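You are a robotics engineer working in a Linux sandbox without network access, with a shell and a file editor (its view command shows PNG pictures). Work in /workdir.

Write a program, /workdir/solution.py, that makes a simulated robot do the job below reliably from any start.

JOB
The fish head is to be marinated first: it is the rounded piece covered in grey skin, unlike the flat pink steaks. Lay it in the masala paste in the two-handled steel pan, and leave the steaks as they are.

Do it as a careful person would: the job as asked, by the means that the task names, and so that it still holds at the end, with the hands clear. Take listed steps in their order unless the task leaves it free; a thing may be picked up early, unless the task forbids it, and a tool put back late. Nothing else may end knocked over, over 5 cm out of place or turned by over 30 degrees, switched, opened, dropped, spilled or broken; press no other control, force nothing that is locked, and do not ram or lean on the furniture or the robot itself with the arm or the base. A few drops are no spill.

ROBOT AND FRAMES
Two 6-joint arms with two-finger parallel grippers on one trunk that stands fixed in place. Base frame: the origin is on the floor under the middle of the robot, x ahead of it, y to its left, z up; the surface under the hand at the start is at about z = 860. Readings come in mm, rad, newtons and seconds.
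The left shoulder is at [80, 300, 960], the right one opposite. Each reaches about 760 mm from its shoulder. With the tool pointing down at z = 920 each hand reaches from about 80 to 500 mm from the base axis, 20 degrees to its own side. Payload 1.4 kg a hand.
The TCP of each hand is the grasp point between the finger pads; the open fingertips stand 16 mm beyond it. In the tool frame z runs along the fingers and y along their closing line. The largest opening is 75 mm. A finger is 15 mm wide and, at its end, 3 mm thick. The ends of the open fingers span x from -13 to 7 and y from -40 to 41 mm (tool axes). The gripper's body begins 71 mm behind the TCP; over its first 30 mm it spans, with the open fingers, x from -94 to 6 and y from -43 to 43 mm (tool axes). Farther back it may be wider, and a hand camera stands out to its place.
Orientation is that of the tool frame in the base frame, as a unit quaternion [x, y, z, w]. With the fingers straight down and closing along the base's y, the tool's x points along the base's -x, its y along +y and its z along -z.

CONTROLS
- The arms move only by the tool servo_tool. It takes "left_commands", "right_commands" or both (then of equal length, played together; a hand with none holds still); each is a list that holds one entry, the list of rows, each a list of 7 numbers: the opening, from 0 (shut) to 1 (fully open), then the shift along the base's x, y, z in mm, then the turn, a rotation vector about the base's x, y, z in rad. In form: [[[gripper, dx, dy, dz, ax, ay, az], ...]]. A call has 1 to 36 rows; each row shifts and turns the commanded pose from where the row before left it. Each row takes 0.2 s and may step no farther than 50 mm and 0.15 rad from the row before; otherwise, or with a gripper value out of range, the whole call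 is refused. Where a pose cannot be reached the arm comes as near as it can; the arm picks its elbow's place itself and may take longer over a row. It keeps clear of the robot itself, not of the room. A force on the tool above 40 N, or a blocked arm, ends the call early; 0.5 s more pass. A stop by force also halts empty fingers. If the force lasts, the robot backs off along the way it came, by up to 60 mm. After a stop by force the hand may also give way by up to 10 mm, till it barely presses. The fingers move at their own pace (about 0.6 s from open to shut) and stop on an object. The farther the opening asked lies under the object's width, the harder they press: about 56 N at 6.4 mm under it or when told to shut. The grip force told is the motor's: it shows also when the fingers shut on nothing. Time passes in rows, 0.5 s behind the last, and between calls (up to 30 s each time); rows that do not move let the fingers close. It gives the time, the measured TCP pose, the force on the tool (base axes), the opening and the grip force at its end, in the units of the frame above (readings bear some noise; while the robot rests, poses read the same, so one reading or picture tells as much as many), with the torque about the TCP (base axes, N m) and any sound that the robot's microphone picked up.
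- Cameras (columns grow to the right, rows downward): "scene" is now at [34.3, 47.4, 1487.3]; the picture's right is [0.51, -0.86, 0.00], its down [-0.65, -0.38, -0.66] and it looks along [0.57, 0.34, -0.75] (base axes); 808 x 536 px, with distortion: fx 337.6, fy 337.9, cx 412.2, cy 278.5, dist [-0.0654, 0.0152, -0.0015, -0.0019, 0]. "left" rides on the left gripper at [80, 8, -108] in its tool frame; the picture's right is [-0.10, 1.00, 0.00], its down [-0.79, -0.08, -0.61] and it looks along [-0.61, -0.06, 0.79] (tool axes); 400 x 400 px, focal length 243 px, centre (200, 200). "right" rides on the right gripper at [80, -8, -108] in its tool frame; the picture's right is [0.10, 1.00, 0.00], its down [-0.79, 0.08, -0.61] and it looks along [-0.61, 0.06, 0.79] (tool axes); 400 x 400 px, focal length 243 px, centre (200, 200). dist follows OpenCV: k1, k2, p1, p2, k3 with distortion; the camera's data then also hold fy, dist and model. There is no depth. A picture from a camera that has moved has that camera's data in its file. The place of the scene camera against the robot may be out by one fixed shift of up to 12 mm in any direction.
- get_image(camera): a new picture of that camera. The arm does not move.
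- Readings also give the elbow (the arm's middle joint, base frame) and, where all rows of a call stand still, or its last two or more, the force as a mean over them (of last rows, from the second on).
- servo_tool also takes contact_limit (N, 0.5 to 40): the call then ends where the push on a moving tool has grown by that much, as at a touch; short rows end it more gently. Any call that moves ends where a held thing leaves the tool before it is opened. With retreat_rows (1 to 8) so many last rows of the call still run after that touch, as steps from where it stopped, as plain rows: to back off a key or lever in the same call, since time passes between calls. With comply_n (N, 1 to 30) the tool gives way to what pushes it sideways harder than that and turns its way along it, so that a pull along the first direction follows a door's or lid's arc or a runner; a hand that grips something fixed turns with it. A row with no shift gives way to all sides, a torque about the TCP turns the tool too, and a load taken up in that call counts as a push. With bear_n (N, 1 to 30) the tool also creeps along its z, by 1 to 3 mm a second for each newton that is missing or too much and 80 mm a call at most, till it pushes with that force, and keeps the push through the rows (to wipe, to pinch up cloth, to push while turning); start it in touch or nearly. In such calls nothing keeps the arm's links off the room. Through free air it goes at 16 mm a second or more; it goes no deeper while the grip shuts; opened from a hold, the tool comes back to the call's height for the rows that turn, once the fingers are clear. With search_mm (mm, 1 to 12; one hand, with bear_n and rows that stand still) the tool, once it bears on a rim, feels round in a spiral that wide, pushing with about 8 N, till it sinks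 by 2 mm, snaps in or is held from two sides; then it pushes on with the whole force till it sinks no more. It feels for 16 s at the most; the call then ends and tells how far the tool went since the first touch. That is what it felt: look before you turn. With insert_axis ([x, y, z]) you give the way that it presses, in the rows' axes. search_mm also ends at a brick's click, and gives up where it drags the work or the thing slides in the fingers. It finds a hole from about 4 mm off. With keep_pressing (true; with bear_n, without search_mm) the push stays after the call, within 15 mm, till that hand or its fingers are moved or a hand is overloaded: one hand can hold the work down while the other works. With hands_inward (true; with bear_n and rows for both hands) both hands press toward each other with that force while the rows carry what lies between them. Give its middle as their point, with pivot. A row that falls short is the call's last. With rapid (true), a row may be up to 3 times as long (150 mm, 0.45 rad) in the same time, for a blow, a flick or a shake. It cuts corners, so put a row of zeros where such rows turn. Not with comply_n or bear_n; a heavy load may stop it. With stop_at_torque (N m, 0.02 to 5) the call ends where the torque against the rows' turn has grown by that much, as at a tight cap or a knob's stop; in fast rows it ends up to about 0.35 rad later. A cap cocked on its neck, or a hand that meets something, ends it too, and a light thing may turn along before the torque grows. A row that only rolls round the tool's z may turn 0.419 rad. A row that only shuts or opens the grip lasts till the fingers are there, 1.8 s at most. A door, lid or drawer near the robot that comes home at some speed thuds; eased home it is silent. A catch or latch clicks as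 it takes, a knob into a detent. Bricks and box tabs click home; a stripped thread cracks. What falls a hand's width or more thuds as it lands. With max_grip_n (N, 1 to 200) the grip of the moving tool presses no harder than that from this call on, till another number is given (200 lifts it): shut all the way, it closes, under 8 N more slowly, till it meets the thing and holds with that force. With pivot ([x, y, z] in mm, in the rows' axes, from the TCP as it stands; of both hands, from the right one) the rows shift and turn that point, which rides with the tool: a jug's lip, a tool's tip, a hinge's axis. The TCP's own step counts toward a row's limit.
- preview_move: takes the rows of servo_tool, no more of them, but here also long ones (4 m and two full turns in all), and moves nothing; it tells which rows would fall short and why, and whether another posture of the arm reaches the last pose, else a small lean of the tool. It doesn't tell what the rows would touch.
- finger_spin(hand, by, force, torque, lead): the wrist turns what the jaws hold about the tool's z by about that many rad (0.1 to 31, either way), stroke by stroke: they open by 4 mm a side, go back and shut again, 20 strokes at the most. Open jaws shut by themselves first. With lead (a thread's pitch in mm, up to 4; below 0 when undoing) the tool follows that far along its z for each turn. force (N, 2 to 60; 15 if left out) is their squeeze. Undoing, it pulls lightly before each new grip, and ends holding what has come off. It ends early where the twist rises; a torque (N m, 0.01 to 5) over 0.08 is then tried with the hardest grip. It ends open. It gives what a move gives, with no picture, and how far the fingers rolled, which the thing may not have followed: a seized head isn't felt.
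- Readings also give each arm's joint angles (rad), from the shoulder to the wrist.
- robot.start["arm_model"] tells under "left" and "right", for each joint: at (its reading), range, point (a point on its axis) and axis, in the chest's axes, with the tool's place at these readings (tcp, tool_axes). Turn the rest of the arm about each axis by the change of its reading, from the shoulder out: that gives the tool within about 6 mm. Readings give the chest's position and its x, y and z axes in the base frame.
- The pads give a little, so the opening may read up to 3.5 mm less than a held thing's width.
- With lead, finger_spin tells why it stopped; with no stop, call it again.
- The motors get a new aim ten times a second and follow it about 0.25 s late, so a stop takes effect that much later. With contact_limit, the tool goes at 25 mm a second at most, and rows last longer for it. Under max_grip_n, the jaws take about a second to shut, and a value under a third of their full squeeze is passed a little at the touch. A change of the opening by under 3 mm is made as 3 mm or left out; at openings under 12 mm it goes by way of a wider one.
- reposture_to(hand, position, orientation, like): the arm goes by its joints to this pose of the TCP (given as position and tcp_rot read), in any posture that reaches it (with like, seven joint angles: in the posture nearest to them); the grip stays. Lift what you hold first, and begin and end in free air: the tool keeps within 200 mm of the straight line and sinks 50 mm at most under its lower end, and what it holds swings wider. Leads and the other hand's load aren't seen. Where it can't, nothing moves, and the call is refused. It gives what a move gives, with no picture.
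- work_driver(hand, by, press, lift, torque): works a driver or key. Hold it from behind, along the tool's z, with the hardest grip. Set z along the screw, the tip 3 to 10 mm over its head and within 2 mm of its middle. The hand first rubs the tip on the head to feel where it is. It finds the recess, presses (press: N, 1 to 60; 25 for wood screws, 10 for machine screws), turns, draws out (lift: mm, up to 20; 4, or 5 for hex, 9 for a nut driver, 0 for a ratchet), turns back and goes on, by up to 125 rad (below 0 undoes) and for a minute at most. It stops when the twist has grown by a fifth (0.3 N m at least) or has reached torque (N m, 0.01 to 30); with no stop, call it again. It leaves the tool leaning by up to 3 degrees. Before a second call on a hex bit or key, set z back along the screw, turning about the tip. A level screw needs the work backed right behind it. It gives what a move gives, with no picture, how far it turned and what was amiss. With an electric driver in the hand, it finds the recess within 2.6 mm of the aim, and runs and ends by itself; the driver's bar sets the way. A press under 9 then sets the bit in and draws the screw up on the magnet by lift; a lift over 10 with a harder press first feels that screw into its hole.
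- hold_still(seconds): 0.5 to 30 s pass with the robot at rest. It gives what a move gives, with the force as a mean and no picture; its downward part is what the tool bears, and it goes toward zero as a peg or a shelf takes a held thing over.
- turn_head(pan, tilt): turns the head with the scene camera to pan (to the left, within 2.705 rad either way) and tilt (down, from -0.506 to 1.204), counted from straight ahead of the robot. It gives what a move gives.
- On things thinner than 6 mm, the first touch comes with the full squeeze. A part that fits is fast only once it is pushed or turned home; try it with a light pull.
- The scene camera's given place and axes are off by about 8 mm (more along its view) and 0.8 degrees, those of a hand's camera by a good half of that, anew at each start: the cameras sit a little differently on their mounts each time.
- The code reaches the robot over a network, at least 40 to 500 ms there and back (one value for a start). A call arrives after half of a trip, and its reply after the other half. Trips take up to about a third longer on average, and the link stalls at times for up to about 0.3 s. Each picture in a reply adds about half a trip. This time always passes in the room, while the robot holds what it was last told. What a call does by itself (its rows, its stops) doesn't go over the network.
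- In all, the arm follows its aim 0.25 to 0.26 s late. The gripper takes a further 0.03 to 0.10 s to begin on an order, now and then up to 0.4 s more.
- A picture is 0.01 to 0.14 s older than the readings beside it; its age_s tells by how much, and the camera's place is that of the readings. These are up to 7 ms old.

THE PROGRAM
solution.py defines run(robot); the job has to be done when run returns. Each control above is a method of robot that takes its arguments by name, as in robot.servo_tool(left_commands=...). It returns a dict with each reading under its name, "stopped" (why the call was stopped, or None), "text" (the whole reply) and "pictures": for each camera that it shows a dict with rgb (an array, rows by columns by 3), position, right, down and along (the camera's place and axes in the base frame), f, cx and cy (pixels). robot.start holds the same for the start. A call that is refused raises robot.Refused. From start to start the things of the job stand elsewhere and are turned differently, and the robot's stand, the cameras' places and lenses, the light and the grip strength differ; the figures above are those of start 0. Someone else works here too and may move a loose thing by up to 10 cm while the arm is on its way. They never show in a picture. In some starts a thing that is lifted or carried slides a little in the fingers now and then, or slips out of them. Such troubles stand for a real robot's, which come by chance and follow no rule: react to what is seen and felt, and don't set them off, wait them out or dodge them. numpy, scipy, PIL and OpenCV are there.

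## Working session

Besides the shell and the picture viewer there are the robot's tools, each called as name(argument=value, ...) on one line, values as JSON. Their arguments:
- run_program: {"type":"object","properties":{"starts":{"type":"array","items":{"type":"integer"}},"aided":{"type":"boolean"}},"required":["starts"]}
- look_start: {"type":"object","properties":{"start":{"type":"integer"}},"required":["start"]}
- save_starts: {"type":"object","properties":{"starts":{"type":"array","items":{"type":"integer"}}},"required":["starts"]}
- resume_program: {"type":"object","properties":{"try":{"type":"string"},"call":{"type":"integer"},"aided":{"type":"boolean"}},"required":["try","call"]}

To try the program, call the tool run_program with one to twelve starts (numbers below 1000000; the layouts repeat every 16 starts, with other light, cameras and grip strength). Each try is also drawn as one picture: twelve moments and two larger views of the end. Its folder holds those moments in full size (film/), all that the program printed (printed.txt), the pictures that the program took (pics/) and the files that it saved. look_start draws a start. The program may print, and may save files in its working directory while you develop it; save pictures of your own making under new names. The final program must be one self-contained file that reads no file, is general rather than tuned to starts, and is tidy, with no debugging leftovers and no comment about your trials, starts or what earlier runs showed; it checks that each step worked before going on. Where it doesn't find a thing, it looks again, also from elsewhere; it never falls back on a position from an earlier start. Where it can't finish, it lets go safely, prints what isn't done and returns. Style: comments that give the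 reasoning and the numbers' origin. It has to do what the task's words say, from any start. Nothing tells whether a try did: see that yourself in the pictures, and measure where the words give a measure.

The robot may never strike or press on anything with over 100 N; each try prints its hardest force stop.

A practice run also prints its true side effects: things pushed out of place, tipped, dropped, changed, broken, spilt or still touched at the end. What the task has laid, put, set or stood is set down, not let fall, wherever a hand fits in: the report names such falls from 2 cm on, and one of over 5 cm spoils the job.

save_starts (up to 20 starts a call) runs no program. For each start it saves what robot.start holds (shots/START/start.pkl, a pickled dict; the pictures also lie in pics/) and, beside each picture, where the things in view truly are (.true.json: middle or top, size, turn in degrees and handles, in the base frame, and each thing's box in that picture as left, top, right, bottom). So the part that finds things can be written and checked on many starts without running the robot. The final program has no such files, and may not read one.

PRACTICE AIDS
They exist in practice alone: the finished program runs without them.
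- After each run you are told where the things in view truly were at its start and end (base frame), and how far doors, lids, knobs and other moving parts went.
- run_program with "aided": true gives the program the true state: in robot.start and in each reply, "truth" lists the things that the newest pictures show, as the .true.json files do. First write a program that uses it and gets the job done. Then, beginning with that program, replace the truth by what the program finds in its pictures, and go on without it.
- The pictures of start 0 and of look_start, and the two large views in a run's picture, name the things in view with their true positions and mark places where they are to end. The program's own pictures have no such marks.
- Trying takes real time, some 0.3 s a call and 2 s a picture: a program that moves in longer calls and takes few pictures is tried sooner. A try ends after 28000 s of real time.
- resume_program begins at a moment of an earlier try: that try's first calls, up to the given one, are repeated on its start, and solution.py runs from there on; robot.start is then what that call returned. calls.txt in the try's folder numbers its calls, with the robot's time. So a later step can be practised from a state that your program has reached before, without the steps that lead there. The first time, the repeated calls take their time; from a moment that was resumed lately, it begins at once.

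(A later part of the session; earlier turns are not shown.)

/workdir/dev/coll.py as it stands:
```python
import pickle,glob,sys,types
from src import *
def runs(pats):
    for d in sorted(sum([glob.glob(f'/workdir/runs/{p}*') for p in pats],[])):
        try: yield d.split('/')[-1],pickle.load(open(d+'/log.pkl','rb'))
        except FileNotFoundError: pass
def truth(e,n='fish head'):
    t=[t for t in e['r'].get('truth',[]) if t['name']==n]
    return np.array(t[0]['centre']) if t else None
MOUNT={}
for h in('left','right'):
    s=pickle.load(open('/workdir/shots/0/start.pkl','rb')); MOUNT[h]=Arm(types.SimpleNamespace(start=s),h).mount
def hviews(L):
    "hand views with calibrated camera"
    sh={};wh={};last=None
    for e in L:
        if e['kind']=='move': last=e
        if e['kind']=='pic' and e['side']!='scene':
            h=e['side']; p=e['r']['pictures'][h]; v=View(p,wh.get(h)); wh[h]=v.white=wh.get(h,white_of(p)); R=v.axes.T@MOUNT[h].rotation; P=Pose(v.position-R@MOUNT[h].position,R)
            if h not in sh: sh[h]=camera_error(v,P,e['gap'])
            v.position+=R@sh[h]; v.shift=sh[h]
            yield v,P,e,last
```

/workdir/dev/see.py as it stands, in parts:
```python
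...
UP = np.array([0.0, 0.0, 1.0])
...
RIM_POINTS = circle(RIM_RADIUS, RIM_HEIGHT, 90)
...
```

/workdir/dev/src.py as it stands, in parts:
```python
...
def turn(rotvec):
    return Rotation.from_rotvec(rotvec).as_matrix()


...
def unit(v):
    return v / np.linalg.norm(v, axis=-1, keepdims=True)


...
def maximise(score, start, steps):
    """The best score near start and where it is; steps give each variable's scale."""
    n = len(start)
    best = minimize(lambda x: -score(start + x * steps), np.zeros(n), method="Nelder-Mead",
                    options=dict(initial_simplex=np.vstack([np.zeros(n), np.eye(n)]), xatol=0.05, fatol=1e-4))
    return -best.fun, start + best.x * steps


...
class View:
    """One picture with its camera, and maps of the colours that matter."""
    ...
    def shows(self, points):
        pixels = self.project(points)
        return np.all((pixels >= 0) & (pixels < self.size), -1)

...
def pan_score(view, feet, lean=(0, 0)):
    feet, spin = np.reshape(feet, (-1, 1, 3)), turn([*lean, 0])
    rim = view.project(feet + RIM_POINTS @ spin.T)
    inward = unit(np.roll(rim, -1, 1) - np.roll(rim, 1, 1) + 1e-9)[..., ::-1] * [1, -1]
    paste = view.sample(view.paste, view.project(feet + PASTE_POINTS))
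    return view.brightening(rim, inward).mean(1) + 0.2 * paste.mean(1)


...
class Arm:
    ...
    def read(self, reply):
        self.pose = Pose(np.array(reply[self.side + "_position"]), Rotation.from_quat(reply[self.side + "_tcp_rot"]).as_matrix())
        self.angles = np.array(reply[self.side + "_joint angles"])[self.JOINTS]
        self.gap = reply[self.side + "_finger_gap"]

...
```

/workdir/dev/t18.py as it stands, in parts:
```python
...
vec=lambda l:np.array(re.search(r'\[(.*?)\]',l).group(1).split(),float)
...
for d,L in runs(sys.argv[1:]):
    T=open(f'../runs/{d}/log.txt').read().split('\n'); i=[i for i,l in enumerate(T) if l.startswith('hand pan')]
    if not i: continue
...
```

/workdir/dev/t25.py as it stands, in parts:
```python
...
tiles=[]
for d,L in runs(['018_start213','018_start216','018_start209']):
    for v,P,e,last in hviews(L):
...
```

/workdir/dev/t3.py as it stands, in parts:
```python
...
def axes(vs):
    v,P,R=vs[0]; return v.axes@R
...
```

View /workdir/view/m.png

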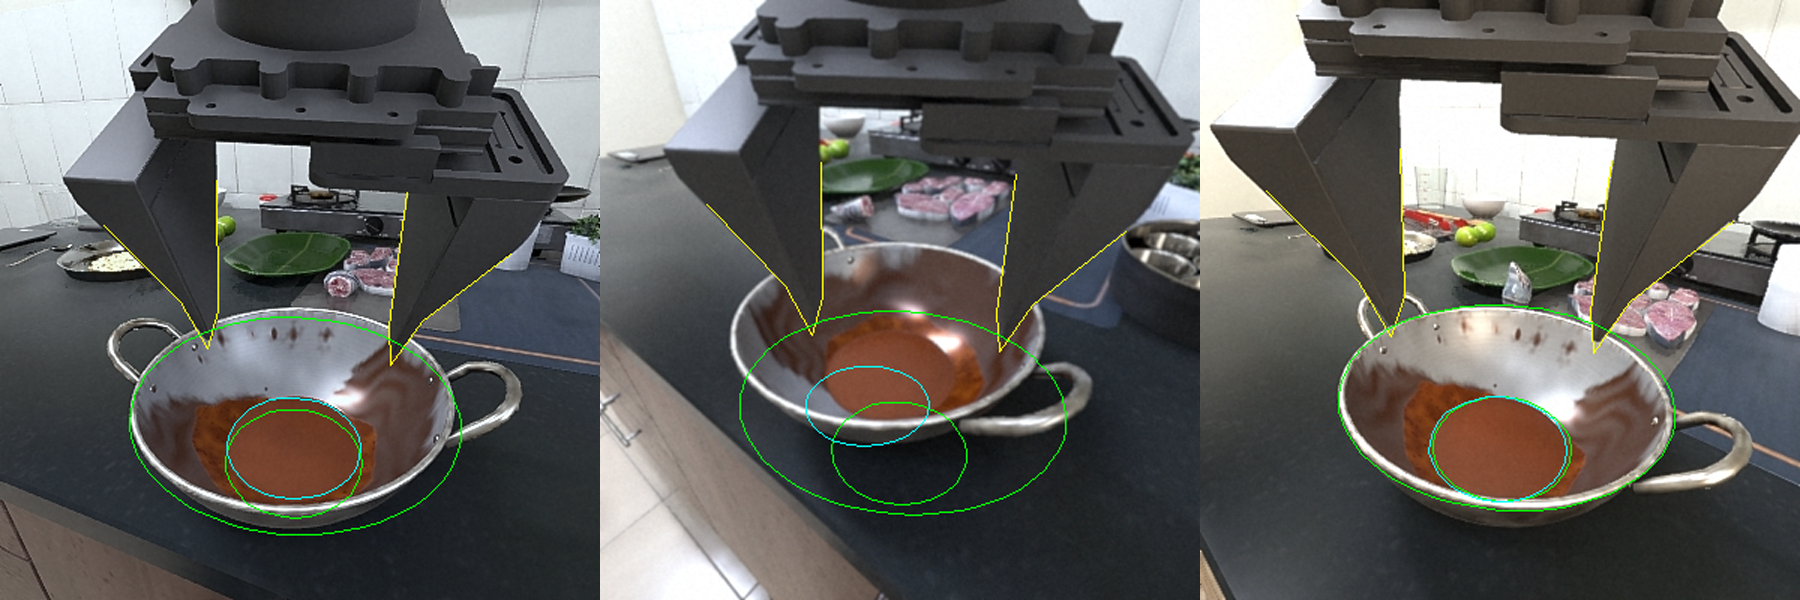

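```bash
cd /workdir/dev; ls ../shots/100 ../shots/100/pics; python - <<'E'
import json,glob
f=glob.glob('/workdir/shots/100/pics/*left*.true.json')[0]; print(open(f).read()[:700])
E
```

```text
../shots/100:
pics
start.pkl

../shots/100/pics:
000_left.json
000_left.png
000_left.true.json
000_right.json
000_right.png
000_right.true.json
000_scene.json
000_scene.png
000_scene.true.json
{"time_s": 0.0, "things": [{"name": "fish head", "centre": [757.0, 105.0, 877.0], "corners": [[791.0, 114.0, 872.0], [746.0, 132.0, 879.0], [733.0, 97.0, 868.0], [769.0, 82.0, 878.0]], "top_z": 895.0}, {"name": "kadai", "top": [460.0, -27.0, 864.0], "size": [72.0, 72.0], "yaw": -93.0}, {"name": "cumin cup", "centre": [663.0, -349.0, 885.0], "size": [60.0, 60.0, 40.0], "yaw": -90.0, "tilt": 1, "foot_top_z": [865.0, 905.0]}, {"name": "kadai pan", "centre": [460.0, -27.0, 907.0], "size": [207.0, 282.0, 93.0], "yaw": -93.0, "tilt": 0, "foot_top_z": [860.0, 953.0]}, {"name": "mustard cup", "centre": [702.0, -301.0, 885.0], "size": [60.0, 60.0, 40.0], "yaw": -90.0, "tilt": 1, "foot_top_z": [865.0,
```

save_starts(starts=[200,201,202,203,206,209,213,214,215,216,300,301,302,303,304,305,306,307,308,309])

```text
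shots/200: start.pkl, pics/000_scene.true.json, pics/000_right.true.json, pics/000_left.true.json
shots/201: start.pkl, pics/000_scene.true.json, pics/000_right.true.json, pics/000_left.true.json
shots/202: start.pkl, pics/000_scene.true.json, pics/000_right.true.json, pics/000_left.true.json
shots/203: start.pkl, pics/000_scene.true.json, pics/000_right.true.json, pics/000_left.true.json
shots/206: start.pkl, pics/000_scene.true.json, pics/000_right.true.json, pics/000_left.true.json
shots/209: start.pkl, pics/000_scene.true.json, pics/000_right.true.json, pics/000_left.true.json
shots/213: start.pkl, pics/000_scene.true.json, pics/000_right.true.json, pics/000_left.true.json
shots/214: start.pkl, pics/000_scene.true.json, pics/000_right.true.json, pics/000_left.true.json
shots/215: start.pkl, pics/000_scene.true.json, pics/000_right.true.json, pics/000_left.true.json
shots/216: start.pkl, pics/000_scene.true.json, pics/000_right.true.json, pics/000_left.true.json
shots/300: start.pkl, pics/000_scene.true.json, pics/000_right.true.json, pics/000_left.true.json
shots/301: start.pkl, pics/000_scene.true.json, pics/000_right.true.json, pics/000_left.true.json
shots/302: start.pkl, pics/000_scene.true.json, pics/000_right.true.json, pics/000_left.true.json
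shots/303: start.pkl, pics/000_scene.true.json, pics/000_right.true.json, pics/000_left.true.json
shots/304: start.pkl, pics/000_scene.true.json, pics/000_right.true.json, pics/000_left.true.json
shots/305: start.pkl, pics/000_scene.true.json, pics/000_right.true.json, pics/000_left.true.json
shots/306: start.pkl, pics/000_scene.true.json, pics/000_right.true.json, pics/000_left.true.json
shots/307: start.pkl, pics/000_scene.true.json, pics/000_right.true.json, pics/000_left.true.json
shots/308: start.pkl, pics/000_scene.true.json, pics/000_right.true.json, pics/000_left.true.json
shots/309: start.pkl, pics/000_scene.true.json, pics/000_right.true.json, pics/000_left.true.json
```

```bash
cd /workdir/dev; python - <<'E'
import json,glob
j=json.load(open('/workdir/shots/213/pics/000_right.true.json')); print(j.keys()); 
for k in j:
    if k!='things': print(k,str(j[k])[:600])
print([ (t['name'],t.get('box')) for t in j['things']][:8])
E
python - <<'E'
import cv2,numpy as np
o=[cv2.imread(f'/workdir/shots/{s}/pics/000_{h}.png')[::-1,::-1] for h in('left','right') for s in (213,21 if 0 else 5,101,117,133)]
cv2.imwrite('/workdir/view/m.png',cv2.resize(np.vstack([np.hstack(o[:5]),np.hstack(o[5:])]),None,fx=.8,fy=.8,interpolation=cv2.INTER_AREA))
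E
```

```text
dict_keys(['time_s', 'things'])
time_s 0.0
[('fish head', None), ('kadai', None), ('garam masala cup', None), ('mustard cup', None), ('chilli cup', None), ('round spice box', [28, 251, 253, 400]), ('coriander cup', None), ('turmeric cup', None)]
```

View /workdir/view/m.png

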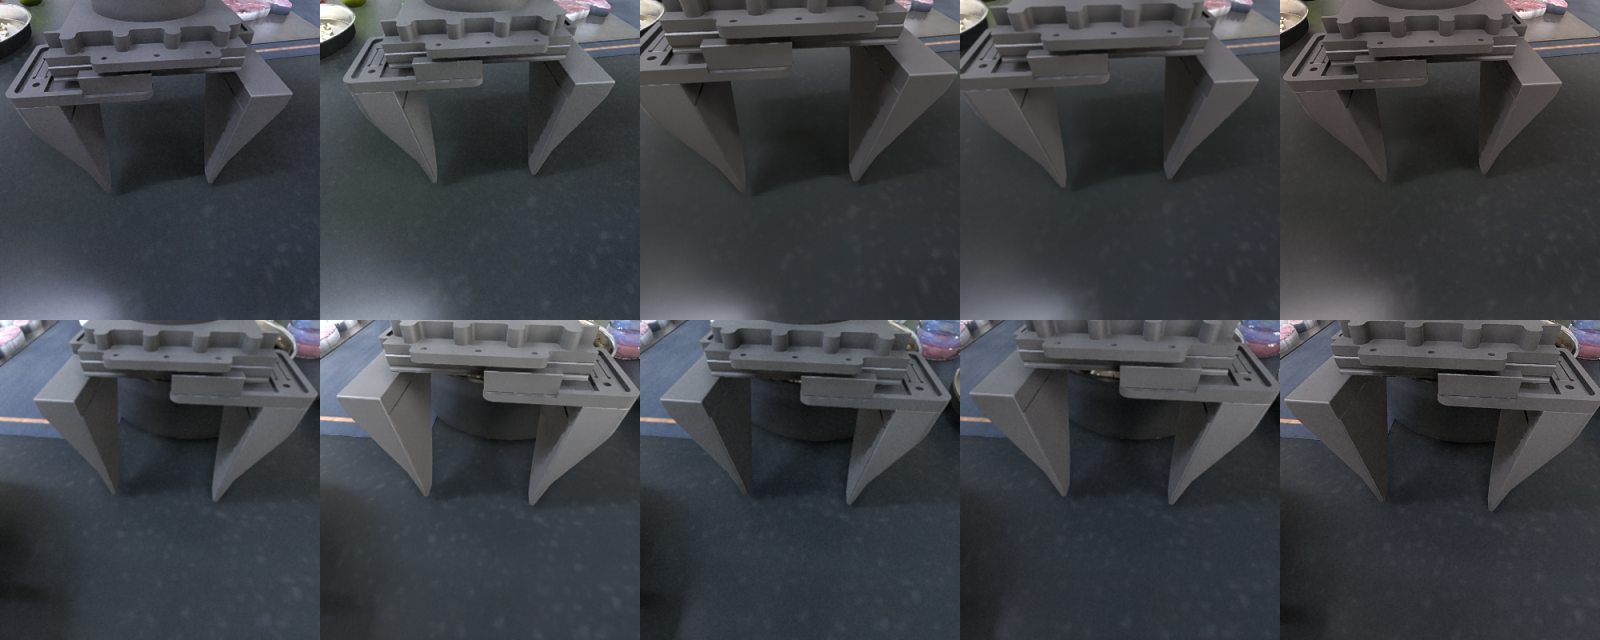

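```bash
cd /workdir/dev; grep -h -B1 '^hand pan' ../runs/01[5-8]*/log.txt | grep lean | sort -u | tr -d '\n' | sed 's/lean//g'; echo; cat > t26.py <<'E'
exec(open('t18.py').read().split('for d,L')[0])
np.set_printoptions(precision=1)
def rotfit(w,Pt):
    "rotation of the camera about itself + shift that makes the true pan fit"
    A0,P0=w.axes.copy(),w.position.copy()
    def sc(x):
        w.axes=A0@turn(x[:3]).T; w.position=P0+x[3:]; return pan_score(w,Pt)[0]-1e-5*x[3:]@x[3:]
    g=[np.array([a,b,0,0,0,0])@np.kron(np.eye(2),A0)+np.r_[0,0,0,d*A0[2]] for a in np.arange(-.25,.25,.02) for b in np.arange(-.16,.16,.02) for d in(-15,0,15)]
    s,x=max((maximise(sc,x,np.array([.01]*3+[3]*3)) for x in sorted(g,key=lambda x:-sc(x))[:4]),key=lambda r:r[0])
    w.axes,w.position=A0,P0; return s,x
for d,L in runs(sys.argv[1:]):
    for v,P,e,last in list(hviews(L)):
        if e['side']!='right': continue
        p=e['r']['pictures'][e['side']]; Pt=truth(e,'kadai pan')
        if Pt is None: continue
        Pt=Pt-47*UP
        if v.shows(Pt+RIM_POINTS).mean()<.6: continue
        w=View(p,v.white,3); w.position=v.position; s,x=rotfit(w,Pt)
        z=P.rotation[:,2]; a=unit(z*[1,1,0]); B=np.array([a,np.cross(UP,a),UP])
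        print(d,e['side'],'tilt %.0f'%np.degrees(np.arccos(-z[2])),'%.2f'%s,np.degrees(B@x[:3]),B@x[3:],'age',p.get('age_s'),last['r']['right_joint angles'])
E
python t26.py 018_start213 018_start209; sed -n 60,80p ../runs/018_start213/log.txt | cut -c1-150
```

```text
 [-0.1 -0.7] [-0.2 -1.5] [-0.4 -1.4] [-0.6 -1.3] [-0.7 -1.1] [-0.7 -1.2] [-0.7 -1.3] [-0.7 -1.4] [-0.7 -1.6] [-0.8 -0.6] [-0.8 -1.3] [-1.1 -2.0] [-1.2 -0.1] [-1.3 -0.1] [-1.3 -2.5] [-1.3 -4.1] [-1.3 0.0] [-1.4 -0.0] [-1.4 -4.1] [-1.7 -2.2] [-1.7 0.3] [-1.8 -2.3] [-1.8 -2.4] [-1.9 -1.6] [-1.9 -2.3] [-2.0 -1.6] [-2.0 -2.3] [-2.0 -2.4] [-2.6 -4.5] [-3.5 0.6] [-3.8 -1.5] [-3.9 -0.0] [-3.9 -0.1] [-3.9 -0.2] [-4.0 -0.0] [-4.1 -0.2] [-5.9 -0.7] [-6.0 -0.8] [-6.0 -0.9] [-6.2 -1.6] [-6.3 -1.4] [0.2 0.2] [0.4 0.3] [1.2 1.5] [1.8 -1.9] [3.4 -10.3] [8.3 5.9] [8.9 -10.9]
018_start209 right tilt 29 0.94 [2.2 1.5 0.7] [ -1.8 -11.6  -1.8] age 0.031 [0.328, -0.323, 0.0, 1.974, 0.976, 1.566, 0.002]
018_start209 right tilt 30 0.95 [2.5 1.7 1.5] [ -1.1 -15.2  -1.3] age 0.041 [0.326, -0.33, 0.0, 1.979, 0.972, 1.567, 0.0]
018_start209 right tilt 5 0.94 [ 0.6  1.  -1.8] [ 2.7  0.3 -0.5] age 0.022 [0.122, 0.105, 0.0, 1.461, 1.489, 1.569, 0.005]
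018_start209 right tilt 20 0.67 [1.4 0.4 2.4] [-7.4 -7.7 -3.7] age 0.042 [0.25, 0.117, 0.0, 1.583, 1.192, 1.328, -0.777]
018_start209 right tilt 30 0.95 [ 2.4  1.6 -2.7] [-2.3  0.2 -1.3] age 0.022 [0.332, -0.328, 0.0, 1.974, 0.976, 1.573, 0.005]
018_start209 right tilt 5 0.95 [ 0.6  1.  -1.7] [ 3.5 -1.5 -0.5] age 0.035 [0.124, 0.101, 0.0, 1.456, 1.494, 1.569, 0.003]
018_start209 right tilt 20 0.67 [1.1 0.2 0.7] [-8.8 -1.6 -4.1] age 0.032 [0.258, 0.117, 0.0, 1.576, 1.199, 1.328, -0.766]
018_start209 right tilt 29 0.94 [ 2.7  1.3 -2.1] [-3.  -3.3 -2.9] age 0.034 [0.342, -0.314, 0.0, 1.972, 0.969, 1.576, 0.01]
018_start209 right tilt 5 0.95 [ 0.6  1.4 -1.4] [ 4.5 -0.7  0.8] age 0.039 [0.126, 0.105, 0.0, 1.452, 1.489, 1.573, 0.009]
018_start209 right tilt 20 0.65 [1.9 0.8 2.1] [-6.5 -8.1 -2.7] age 0.03 [0.251, 0.12, 0.0, 1.564, 1.204, 1.33, -0.778]
018_start213 right tilt 30 0.83 [ 2.6 11.1 -4.8] [ 0.8 -1.2 -1.1] age 0.018 [0.513, -0.164, 0.0, 1.854, 0.932, 1.567, 0.002]
018_start213 right tilt 21 0.97 [ 2.5 10.2 -2.9] [ 2.1 -5.   0.1] age 0.025 [0.349, 0.173, 0.0, 1.206, 1.401, 1.559, -0.003]
018_start213 right tilt 30 0.85 [ 2.7 11.3 -3.8] [ 1.6 -5.6 -0.1] age 0.039 [0.52, -0.171, 0.0, 1.854, 0.93, 1.569, 0.003]
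018_start213 right tilt 22 0.81 [ 0.9  8.9 -0.7] [ -3.9 -10.3  -2.8] age 0.048 [0.372, 0.328, 0.0, 1.054, 1.37, 1.559, -0.009]
018_start213 right tilt 30 0.83 [ 3.  11.  -4.4] [ 1.1 -3.5 -1.4] age 0.033 [0.515, -0.173, 0.0, 1.866, 0.929, 1.567, -0.002]
 pic 14 scene [645 161 880] [401 -103 907]
scene head 0.60 [666 170 869] 2.67
 pic 15 scene [645 161 880] [401 -103 907]
scene head 0.52 [659 172 862] 2.66
 mv r 86 [300 -330 1020] err [-1.6 -0.8 -1.8] el 1.82 gap 75 F [1.3 0.4 -0.1]  
 mv r 89 [328 -145 1020] err [0.4 -3.9 0.6] el 1.85 gap 75 F [-1.2 -0.2 -0.2]  
 pic 16 right [645 161 880] [401 -103 907]
calib 0.41 [2.6 2.1 -0.0]
lean [3.4 -10.3]
hand pan 0.84 [426 -77 904] was [406 -99 860]
 pic 17 scene [645 161 880] [401 -103 907]
pan there 0.87
 mv r 95 [412 -171 1081] err [-0.8 -0.9 2.0] el 1.56 gap 75 F [-1.0 0.1 0.2]  
 pic 18 right [645 161 880] [401 -103 907]
far 0.50 [598 25.6 926] 1.32
 mv r 100 [359 -191 1081] err [18.7 7.8 4.6] el 1.21 gap 75 F [-3.0 -1.2 -6.3]  
 pic 19 right [645 161 880] [401 -103 907]
far 0.55 [599 9.2 904] 1.03
 mv r 104 [483 -138 1047] err [54 17.5 21.1] el 0.62 gap 75 F [-14.3 -6.2 -15.8]  
 pic 20 right [645 161 880] [401 -103 907]
far 0.38 [701 -181 932] 1.79
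```

```bash
cd /workdir/dev; head -5 ../runs/018_start213/log.txt; python - <<'E'
import pickle,numpy as np
np.set_printoptions(suppress=True,precision=3,linewidth=200)
for s in (213,5,101):
    S=pickle.load(open(f'/workdir/shots/{s}/start.pkl','rb')); print(s,S['right_joint angles'],S['right_tcp_rot'],S['right_position'],S['pictures']['right']['f'])
print(S['arm_model']['right']['range'])
L=pickle.load(open('/workdir/runs/018_start213/log.pkl','rb'))
n=0
for e in L:
    if e['kind']=='move' and e['side']=='right':
        r=e['r']; print(r['t'],r['right_joint angles'],r['right_torque'],np.array(e['aim'][0]).round(),'tilt aim %.0f'%np.degrees(np.arccos(-e['aim'][1][2,2])),r['text'].split('\n')[0][:150]); n+=1
        if n>9: break
E
cd ..; python - <<'E'
import cv2,numpy as np,glob
a=cv2.imread('/workdir/runs/018_start213/film.png'); b=cv2.imread('/workdir/runs/016_start213/film.png'); c=cv2.imread('/workdir/runs/017_start1013/film.png')
print(sorted(glob.glob('/workdir/runs/018_start213/film/*'))[:20])
E
```

```text
 mv l 1.90 [398 300 1020] err [-1.1 -1.2 -5.8] el 1.22 gap 75 F [1.2 -0.6 -0.5]  
 mv l 3.60 [300 330 1020] err [0.9 0.3 0.7] el 1.80 gap 75 F [3.4 0.0 1.5]  
 mv r 5.50 [531 -297 1020] err [-0.6 0.7 -4.1] el 0.88 gap 75 F [3.5 -0.4 0.9]  
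 mv r 8.00 [300 -330 1020] err [0.5 -0.5 1.7] el 1.80 gap 75 F [3.7 1.1 3.2]  
 pic 0 scene [707 155 877] [401 -103 907]
213 [0.009, 0.897, 0.0, 0.881, 1.211, 1.578, 0.005] [-0.001, 0.997, -0.004, 0.076] [531.4, -296.8, 888.6] 243.1
5 [0.009, 0.897, 0.0, 0.881, 1.211, 1.578, 0.005] [-0.001, 0.997, -0.003, 0.076] [531.5, -296.6, 888.6] 243.1
101 [-0.003, 0.897, 0.0, 0.88, 1.21, 1.587, 0.005] [0.005, 0.997, -0.007, 0.077] [531.7, -303.7, 888.7] 243.1
[[-2.58309, 3.01942], [-1.53589, 2.05949], [0.0, 0.0], [0.03491, 3.05433], [-1.53589, 1.53589], [0.03491, 3.10669], [-2.05949, 2.05949]]
5.5 [0.009, 0.618, 0.0, 0.878, 1.223, 1.576, 0.007] [-0.04, 0.01, 0.04] [ 531. -297. 1020.] tilt aim 25 t: 5.5
8.0 [-0.126, -0.173, 0.0, 1.805, 1.25, 1.539, -0.12] [-0.03, 0.08, -0.04] [ 300. -330. 1020.] tilt aim 15 t: 8.0
70.3 [-0.129, -0.176, 0.0, 1.82, 1.246, 1.538, -0.12] [-0.02, 0.07, -0.05] [ 300. -330. 1020.] tilt aim 15 t: 70.3
86.4 [-0.129, -0.176, 0.0, 1.82, 1.244, 1.538, -0.122] [-0.05, 0.05, -0.04] [ 300. -330. 1020.] tilt aim 15 t: 86.4
88.7 [0.513, -0.164, 0.0, 1.854, 0.932, 1.567, 0.002] [-0.05, 0.04, -0.05] [ 328. -145. 1020.] tilt aim 30 t: 88.7
94.6 [0.347, -0.037, 0.0, 1.562, 0.918, 1.562, -0.014] [-0.01, 0.01, 0.06] [ 412. -171. 1081.] tilt aim 40 t: 94.6
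99.6 [0.349, 0.173, 0.0, 1.206, 1.401, 1.559, -0.003] [0.3, -0.58, 0.03] [ 359. -191. 1081.] tilt aim 15 t: 99.6
104.5 [0.358, 0.677, 0.0, 0.625, 1.22, 1.566, -0.009] [0.62, -1.7, 0.02] [ 483. -138. 1047.] tilt aim 21 t: 104.5
110.4 [-0.124, -0.171, 0.0, 1.791, 1.274, 1.539, -0.124] [-0.08, 0.12, -0.01] [ 300. -330. 1020.] tilt aim 15 t: 110.4
125.7 [-0.126, -0.171, 0.0, 1.81, 1.251, 1.539, -0.126] [-0.04, 0.08, 0.02] [ 300. -330. 1020.] tilt aim 15 t: 125.7
['/workdir/runs/018_start213/film/00_0s.png', '/workdir/runs/018_start213/film/01_11s.png', '/workdir/runs/018_start213/film/02_26s.png', '/workdir/runs/018_start213/film/03_52s.png', '/workdir/runs/018_start213/film/04_70s.png', '/workdir/runs/018_start213/film/05_82s.png', '/workdir/runs/018_start213/film/06_100s.png', '/workdir/runs/018_start213/film/07_112s.png', '/workdir/runs/018_start213/film/08_128s.png', '/workdir/runs/018_start213/film/09_150s.png', '/workdir/runs/018_start213/film/10_168s.png', '/workdir/runs/018_start213/film/11_173s.png'][ WARN:0@0.098] global loadsave.cpp:275 findDecoder imread_('/workdir/runs/017_start1013/film.png'): can't open/read file: check file path/integrity
```

```bash
cd /workdir; python - <<'E'
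import cv2,numpy as np,pickle
L=[e for e in pickle.load(open('/workdir/runs/018_start213/log.pkl','rb')) if e['kind']=='pic']
g=lambda i:L[i]['r']['pictures']['scene']['rgb'][...,::-1]
f=lambda n:cv2.resize(cv2.imread('/workdir/runs/018_start213/film/'+n),(808,536))
cv2.imwrite('view/m.png',np.vstack([np.hstack([g(0),g(17)]),np.hstack([f('06_100s.png'),f('08_128s.png')])]))
M=[e for e in pickle.load(open('/workdir/runs/018_start213/log.pkl','rb')) if e['kind']=='move' and e['side']=='right']
print(M[7]['r']['text'])
E
```

```text
t: 104.5
left_position: [302.8, 329.6, 1019.0]
left_tcp_rot: [-0.003, 0.992, 0.003, 0.129]
left_ft_force: [0.5, -0.5, 0.5]
left_mean force: [1.61, -0.16, 0.67]
left_torque: [0.03, -0.04, 0.02]
left_finger_gap: 60.0
left_grip_force: 0.1
left_joint angles: [-0.119, -0.164, 0.0, 1.806, 1.241, 1.546, -0.11]
left_elbow: [37.0, 297.0, 1220.1]
right_position: [536.8, -120.8, 1067.8]
right_tcp_rot: [-0.174, 0.936, 0.055, 0.3]
right_ft_force: [-14.3, -6.2, -15.8]
right_mean force: [-11.54, -4.58, -12.84]
right_torque: [0.62, -1.7, 0.02]
right_finger_gap: 74.9
right_grip_force: 0.0
right_joint angles: [0.358, 0.677, 0.0, 0.625, 1.22, 1.566, -0.009]
right_elbow: [234.0, -235.0, 1165.9]
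right joints allow a turn about the tool's z of: [2.094, -2.094]
chest position: [-0.1, -0.1, 960.0]
chest axes: [[1.0, 0.0, 0.0], [0.0, 1.0, 0.0], [0.0, 0.0, 1.0]]
head pan, tilt: [0.0, 0.85]
```

View /workdir/view/m.png

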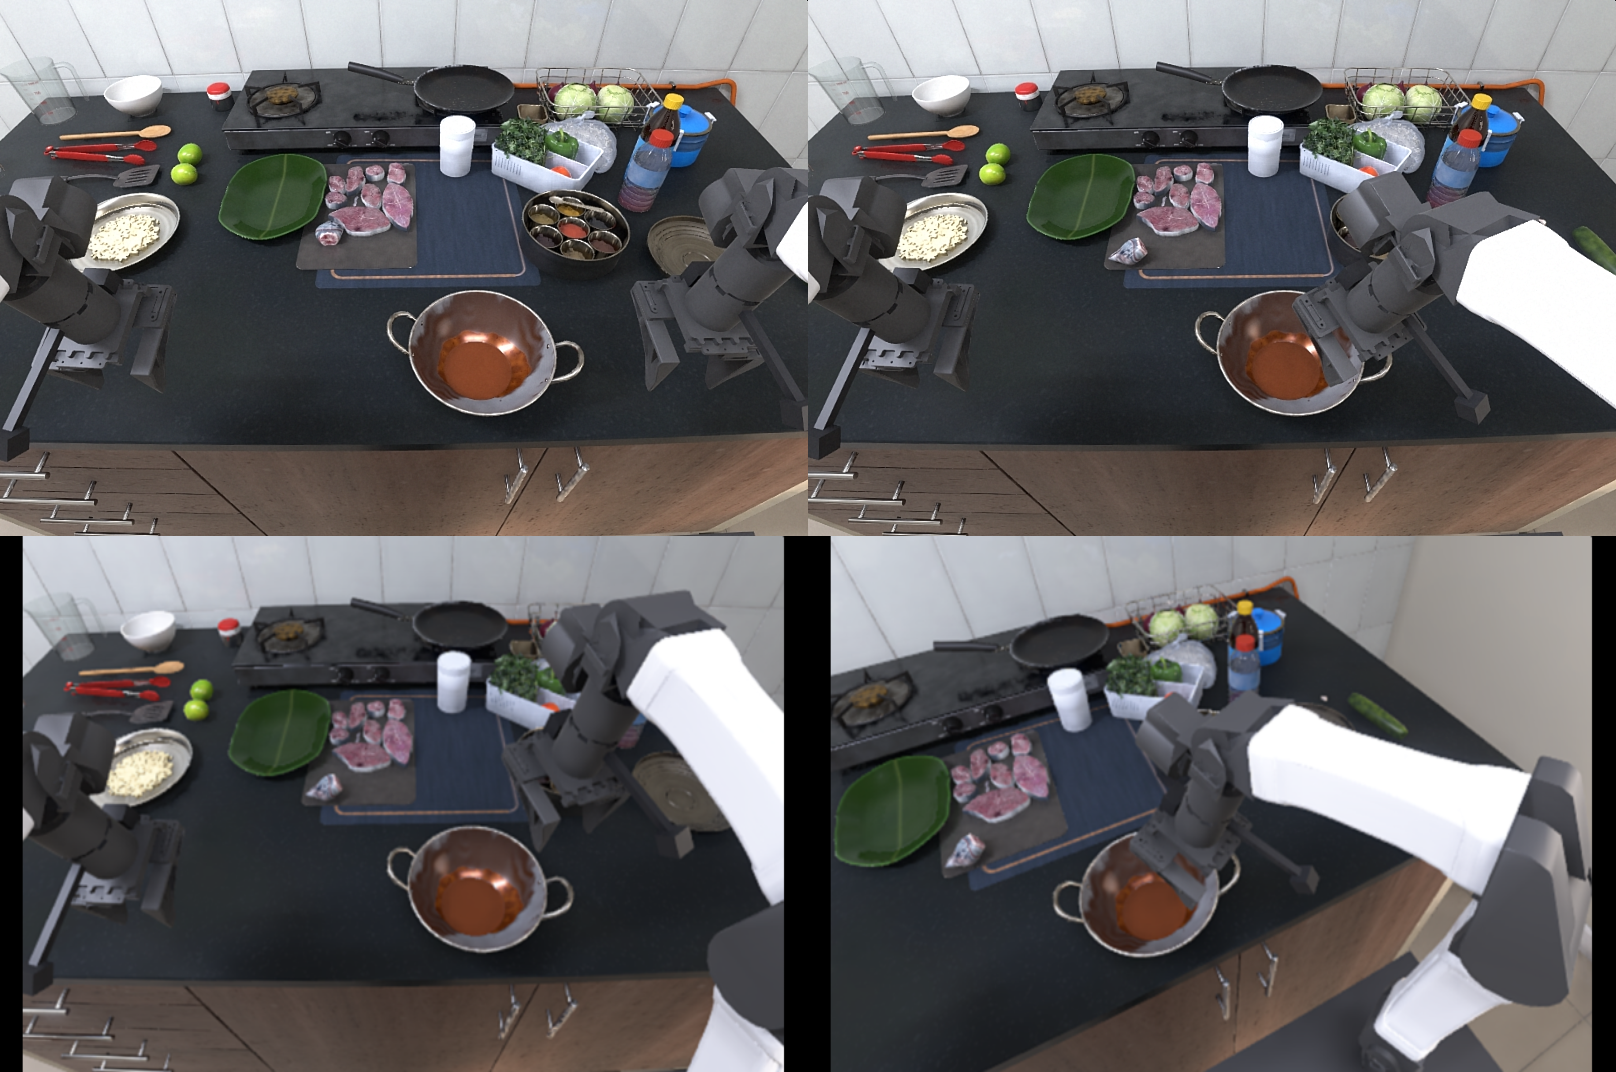

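```bash
cd /workdir/dev; cat > t27.py <<'E'
exec(open('t18.py').read().split('for d,L')[0])
np.set_printoptions(precision=0)
from multiprocessing import Pool
def one(a):
    d,L=a
    T=open(f'../runs/{d}/log.txt').read().split('\n'); pics=[e for e in L if e['kind']=='pic']; n=None; got={}
    for i,l in enumerate(T):
        if l.startswith(' pic'): n=int(l.split()[1])
        for k in('hand pan','far','near'):
            if l.startswith(k): got.setdefault(k,[]).append((n,vec(l),vec(T[i-1]) if k=='hand pan' and T[i-1].startswith('lean') else None))
    if 'hand pan' not in got or got['hand pan'][0][2] is None: return ''
    V={[i for i,p in enumerate(pics) if p is e][0]:(v,P) for v,P,e,last in hviews(L)}
    n,ft,lean=got['hand pan'][0]; v,P=V[n]; Pt=truth(pics[n],'kadai pan')-47*UP
    S=turn(-np.radians([*lean,0])); a=unit(P.rotation[:,2]*[1,1,0]); B=np.array([a,np.cross(UP,a),UP])
    Sl=P.rotation.T@S@P.rotation
    o=f'{d[:3]} {d[9:]:4} lean {B[:2,:2]@lean} pan {B@(ft-Pt)} -> {B@(P.position+S@(ft-P.position)-Pt)}'
    for k,j in(('far',0),('near',0),('near',1),('near',2)):
        n,h,_=got[k][j]; v,P=V[n]; H=truth(pics[n]); a=unit(P.rotation[:,2]*[1,1,0]); B=np.array([a,np.cross(UP,a),UP]); S=P.rotation@Sl@P.rotation.T
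        o+=f' | {B@(h-H)}->{B@(P.position+S@(h-P.position)-H)}' if j!=1 else ''
    return re.sub(r' +',' ',o.replace('.]',']').replace('. ',' '))
with Pool(2) as P: print('\n'.join(P.map(one,list(runs(['015','016','018_start215','018_start216'])))))
E
python t27.py
```

```text
016 200 lean [-4 -5] pan [ 16 -17 22] -> [ 3 -7 11] | [-3 -9 35]->[-17 4 22] | [-1 -6 31]->[-13 4 23] | [ 0 -3 19]->[-1 -2 19]
016 201 lean [ 0 -1] pan [5 2 5] -> [1 1 2] | [-5 5 10]->[-9 5 6] | [-6 2 10]->[-9 2 8] | [ 3 -4 4]->[ 3 -4 4]
016 202 lean [ 2 -4] pan [19 -9 16] -> [ 9 -15 10] | [ 4 -1 28]->[-7 -7 17] | [ 3 3 24]->[-5 -2 17] | [ 6 -9 14]->[ 4 -10 13]
016 203 lean [-1 -1] pan [ 5 -4 7] -> [ 2 -2 6] | [-0 -2 6]->[-3 0 3] | [1 1 6]->[-1 2 4] | [ 2 -1 5]->[ 2 -1 5]
016 206 lean [ 0 -2] pan [ 7 -3 7] -> [ 2 -4 4] | [-1 1 9]->[-6 -1 4] | [-6 2 12]->[-10 1 9] | [-1 -1 5]->[-1 -1 5]
016 209 lean [-3 -2] pan [ 7 -0 7] -> [3 6 5] | [-3 -0 16]->[-7 8 12] | [-6 4 11]->[-9 12 8] | [-1 1 8]->[-2 1 8]
016 213 lean [-3 -3] pan [ 11 -11 14] -> [ 3 -4 8] | [-2 -3 19]->[-11 6 11] | [-4 -1 18]->[-11 6 13] | [ 0 -3 9]->[-0 -2 8]
016 214 lean [-1 -4] pan [ 13 -15 19] -> [ 3 -12 13] | [-4 -5 28]->[-15 -1 17] | [-2 -3 24]->[-11 -0 17] | [-0 -6 14]->[-1 -5 13]
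018 215 lean [-0 -2] pan [10 -7 14] -> [ 3 -7 9] | [-3 -1 19]->[-10 -1 12] | [-1 -1 16]->[-6 -0 12] | [ 3 -7 10]->[ 2 -6 10]
018 216 lean [-4 -4] pan [ 12 -17 23] -> [ 1 -7 14] | [-1 -9 32]->[-13 4 21] | [-1 -6 30]->[-11 5 23] | [-0 -2 18]->[-2 -1 18]
```

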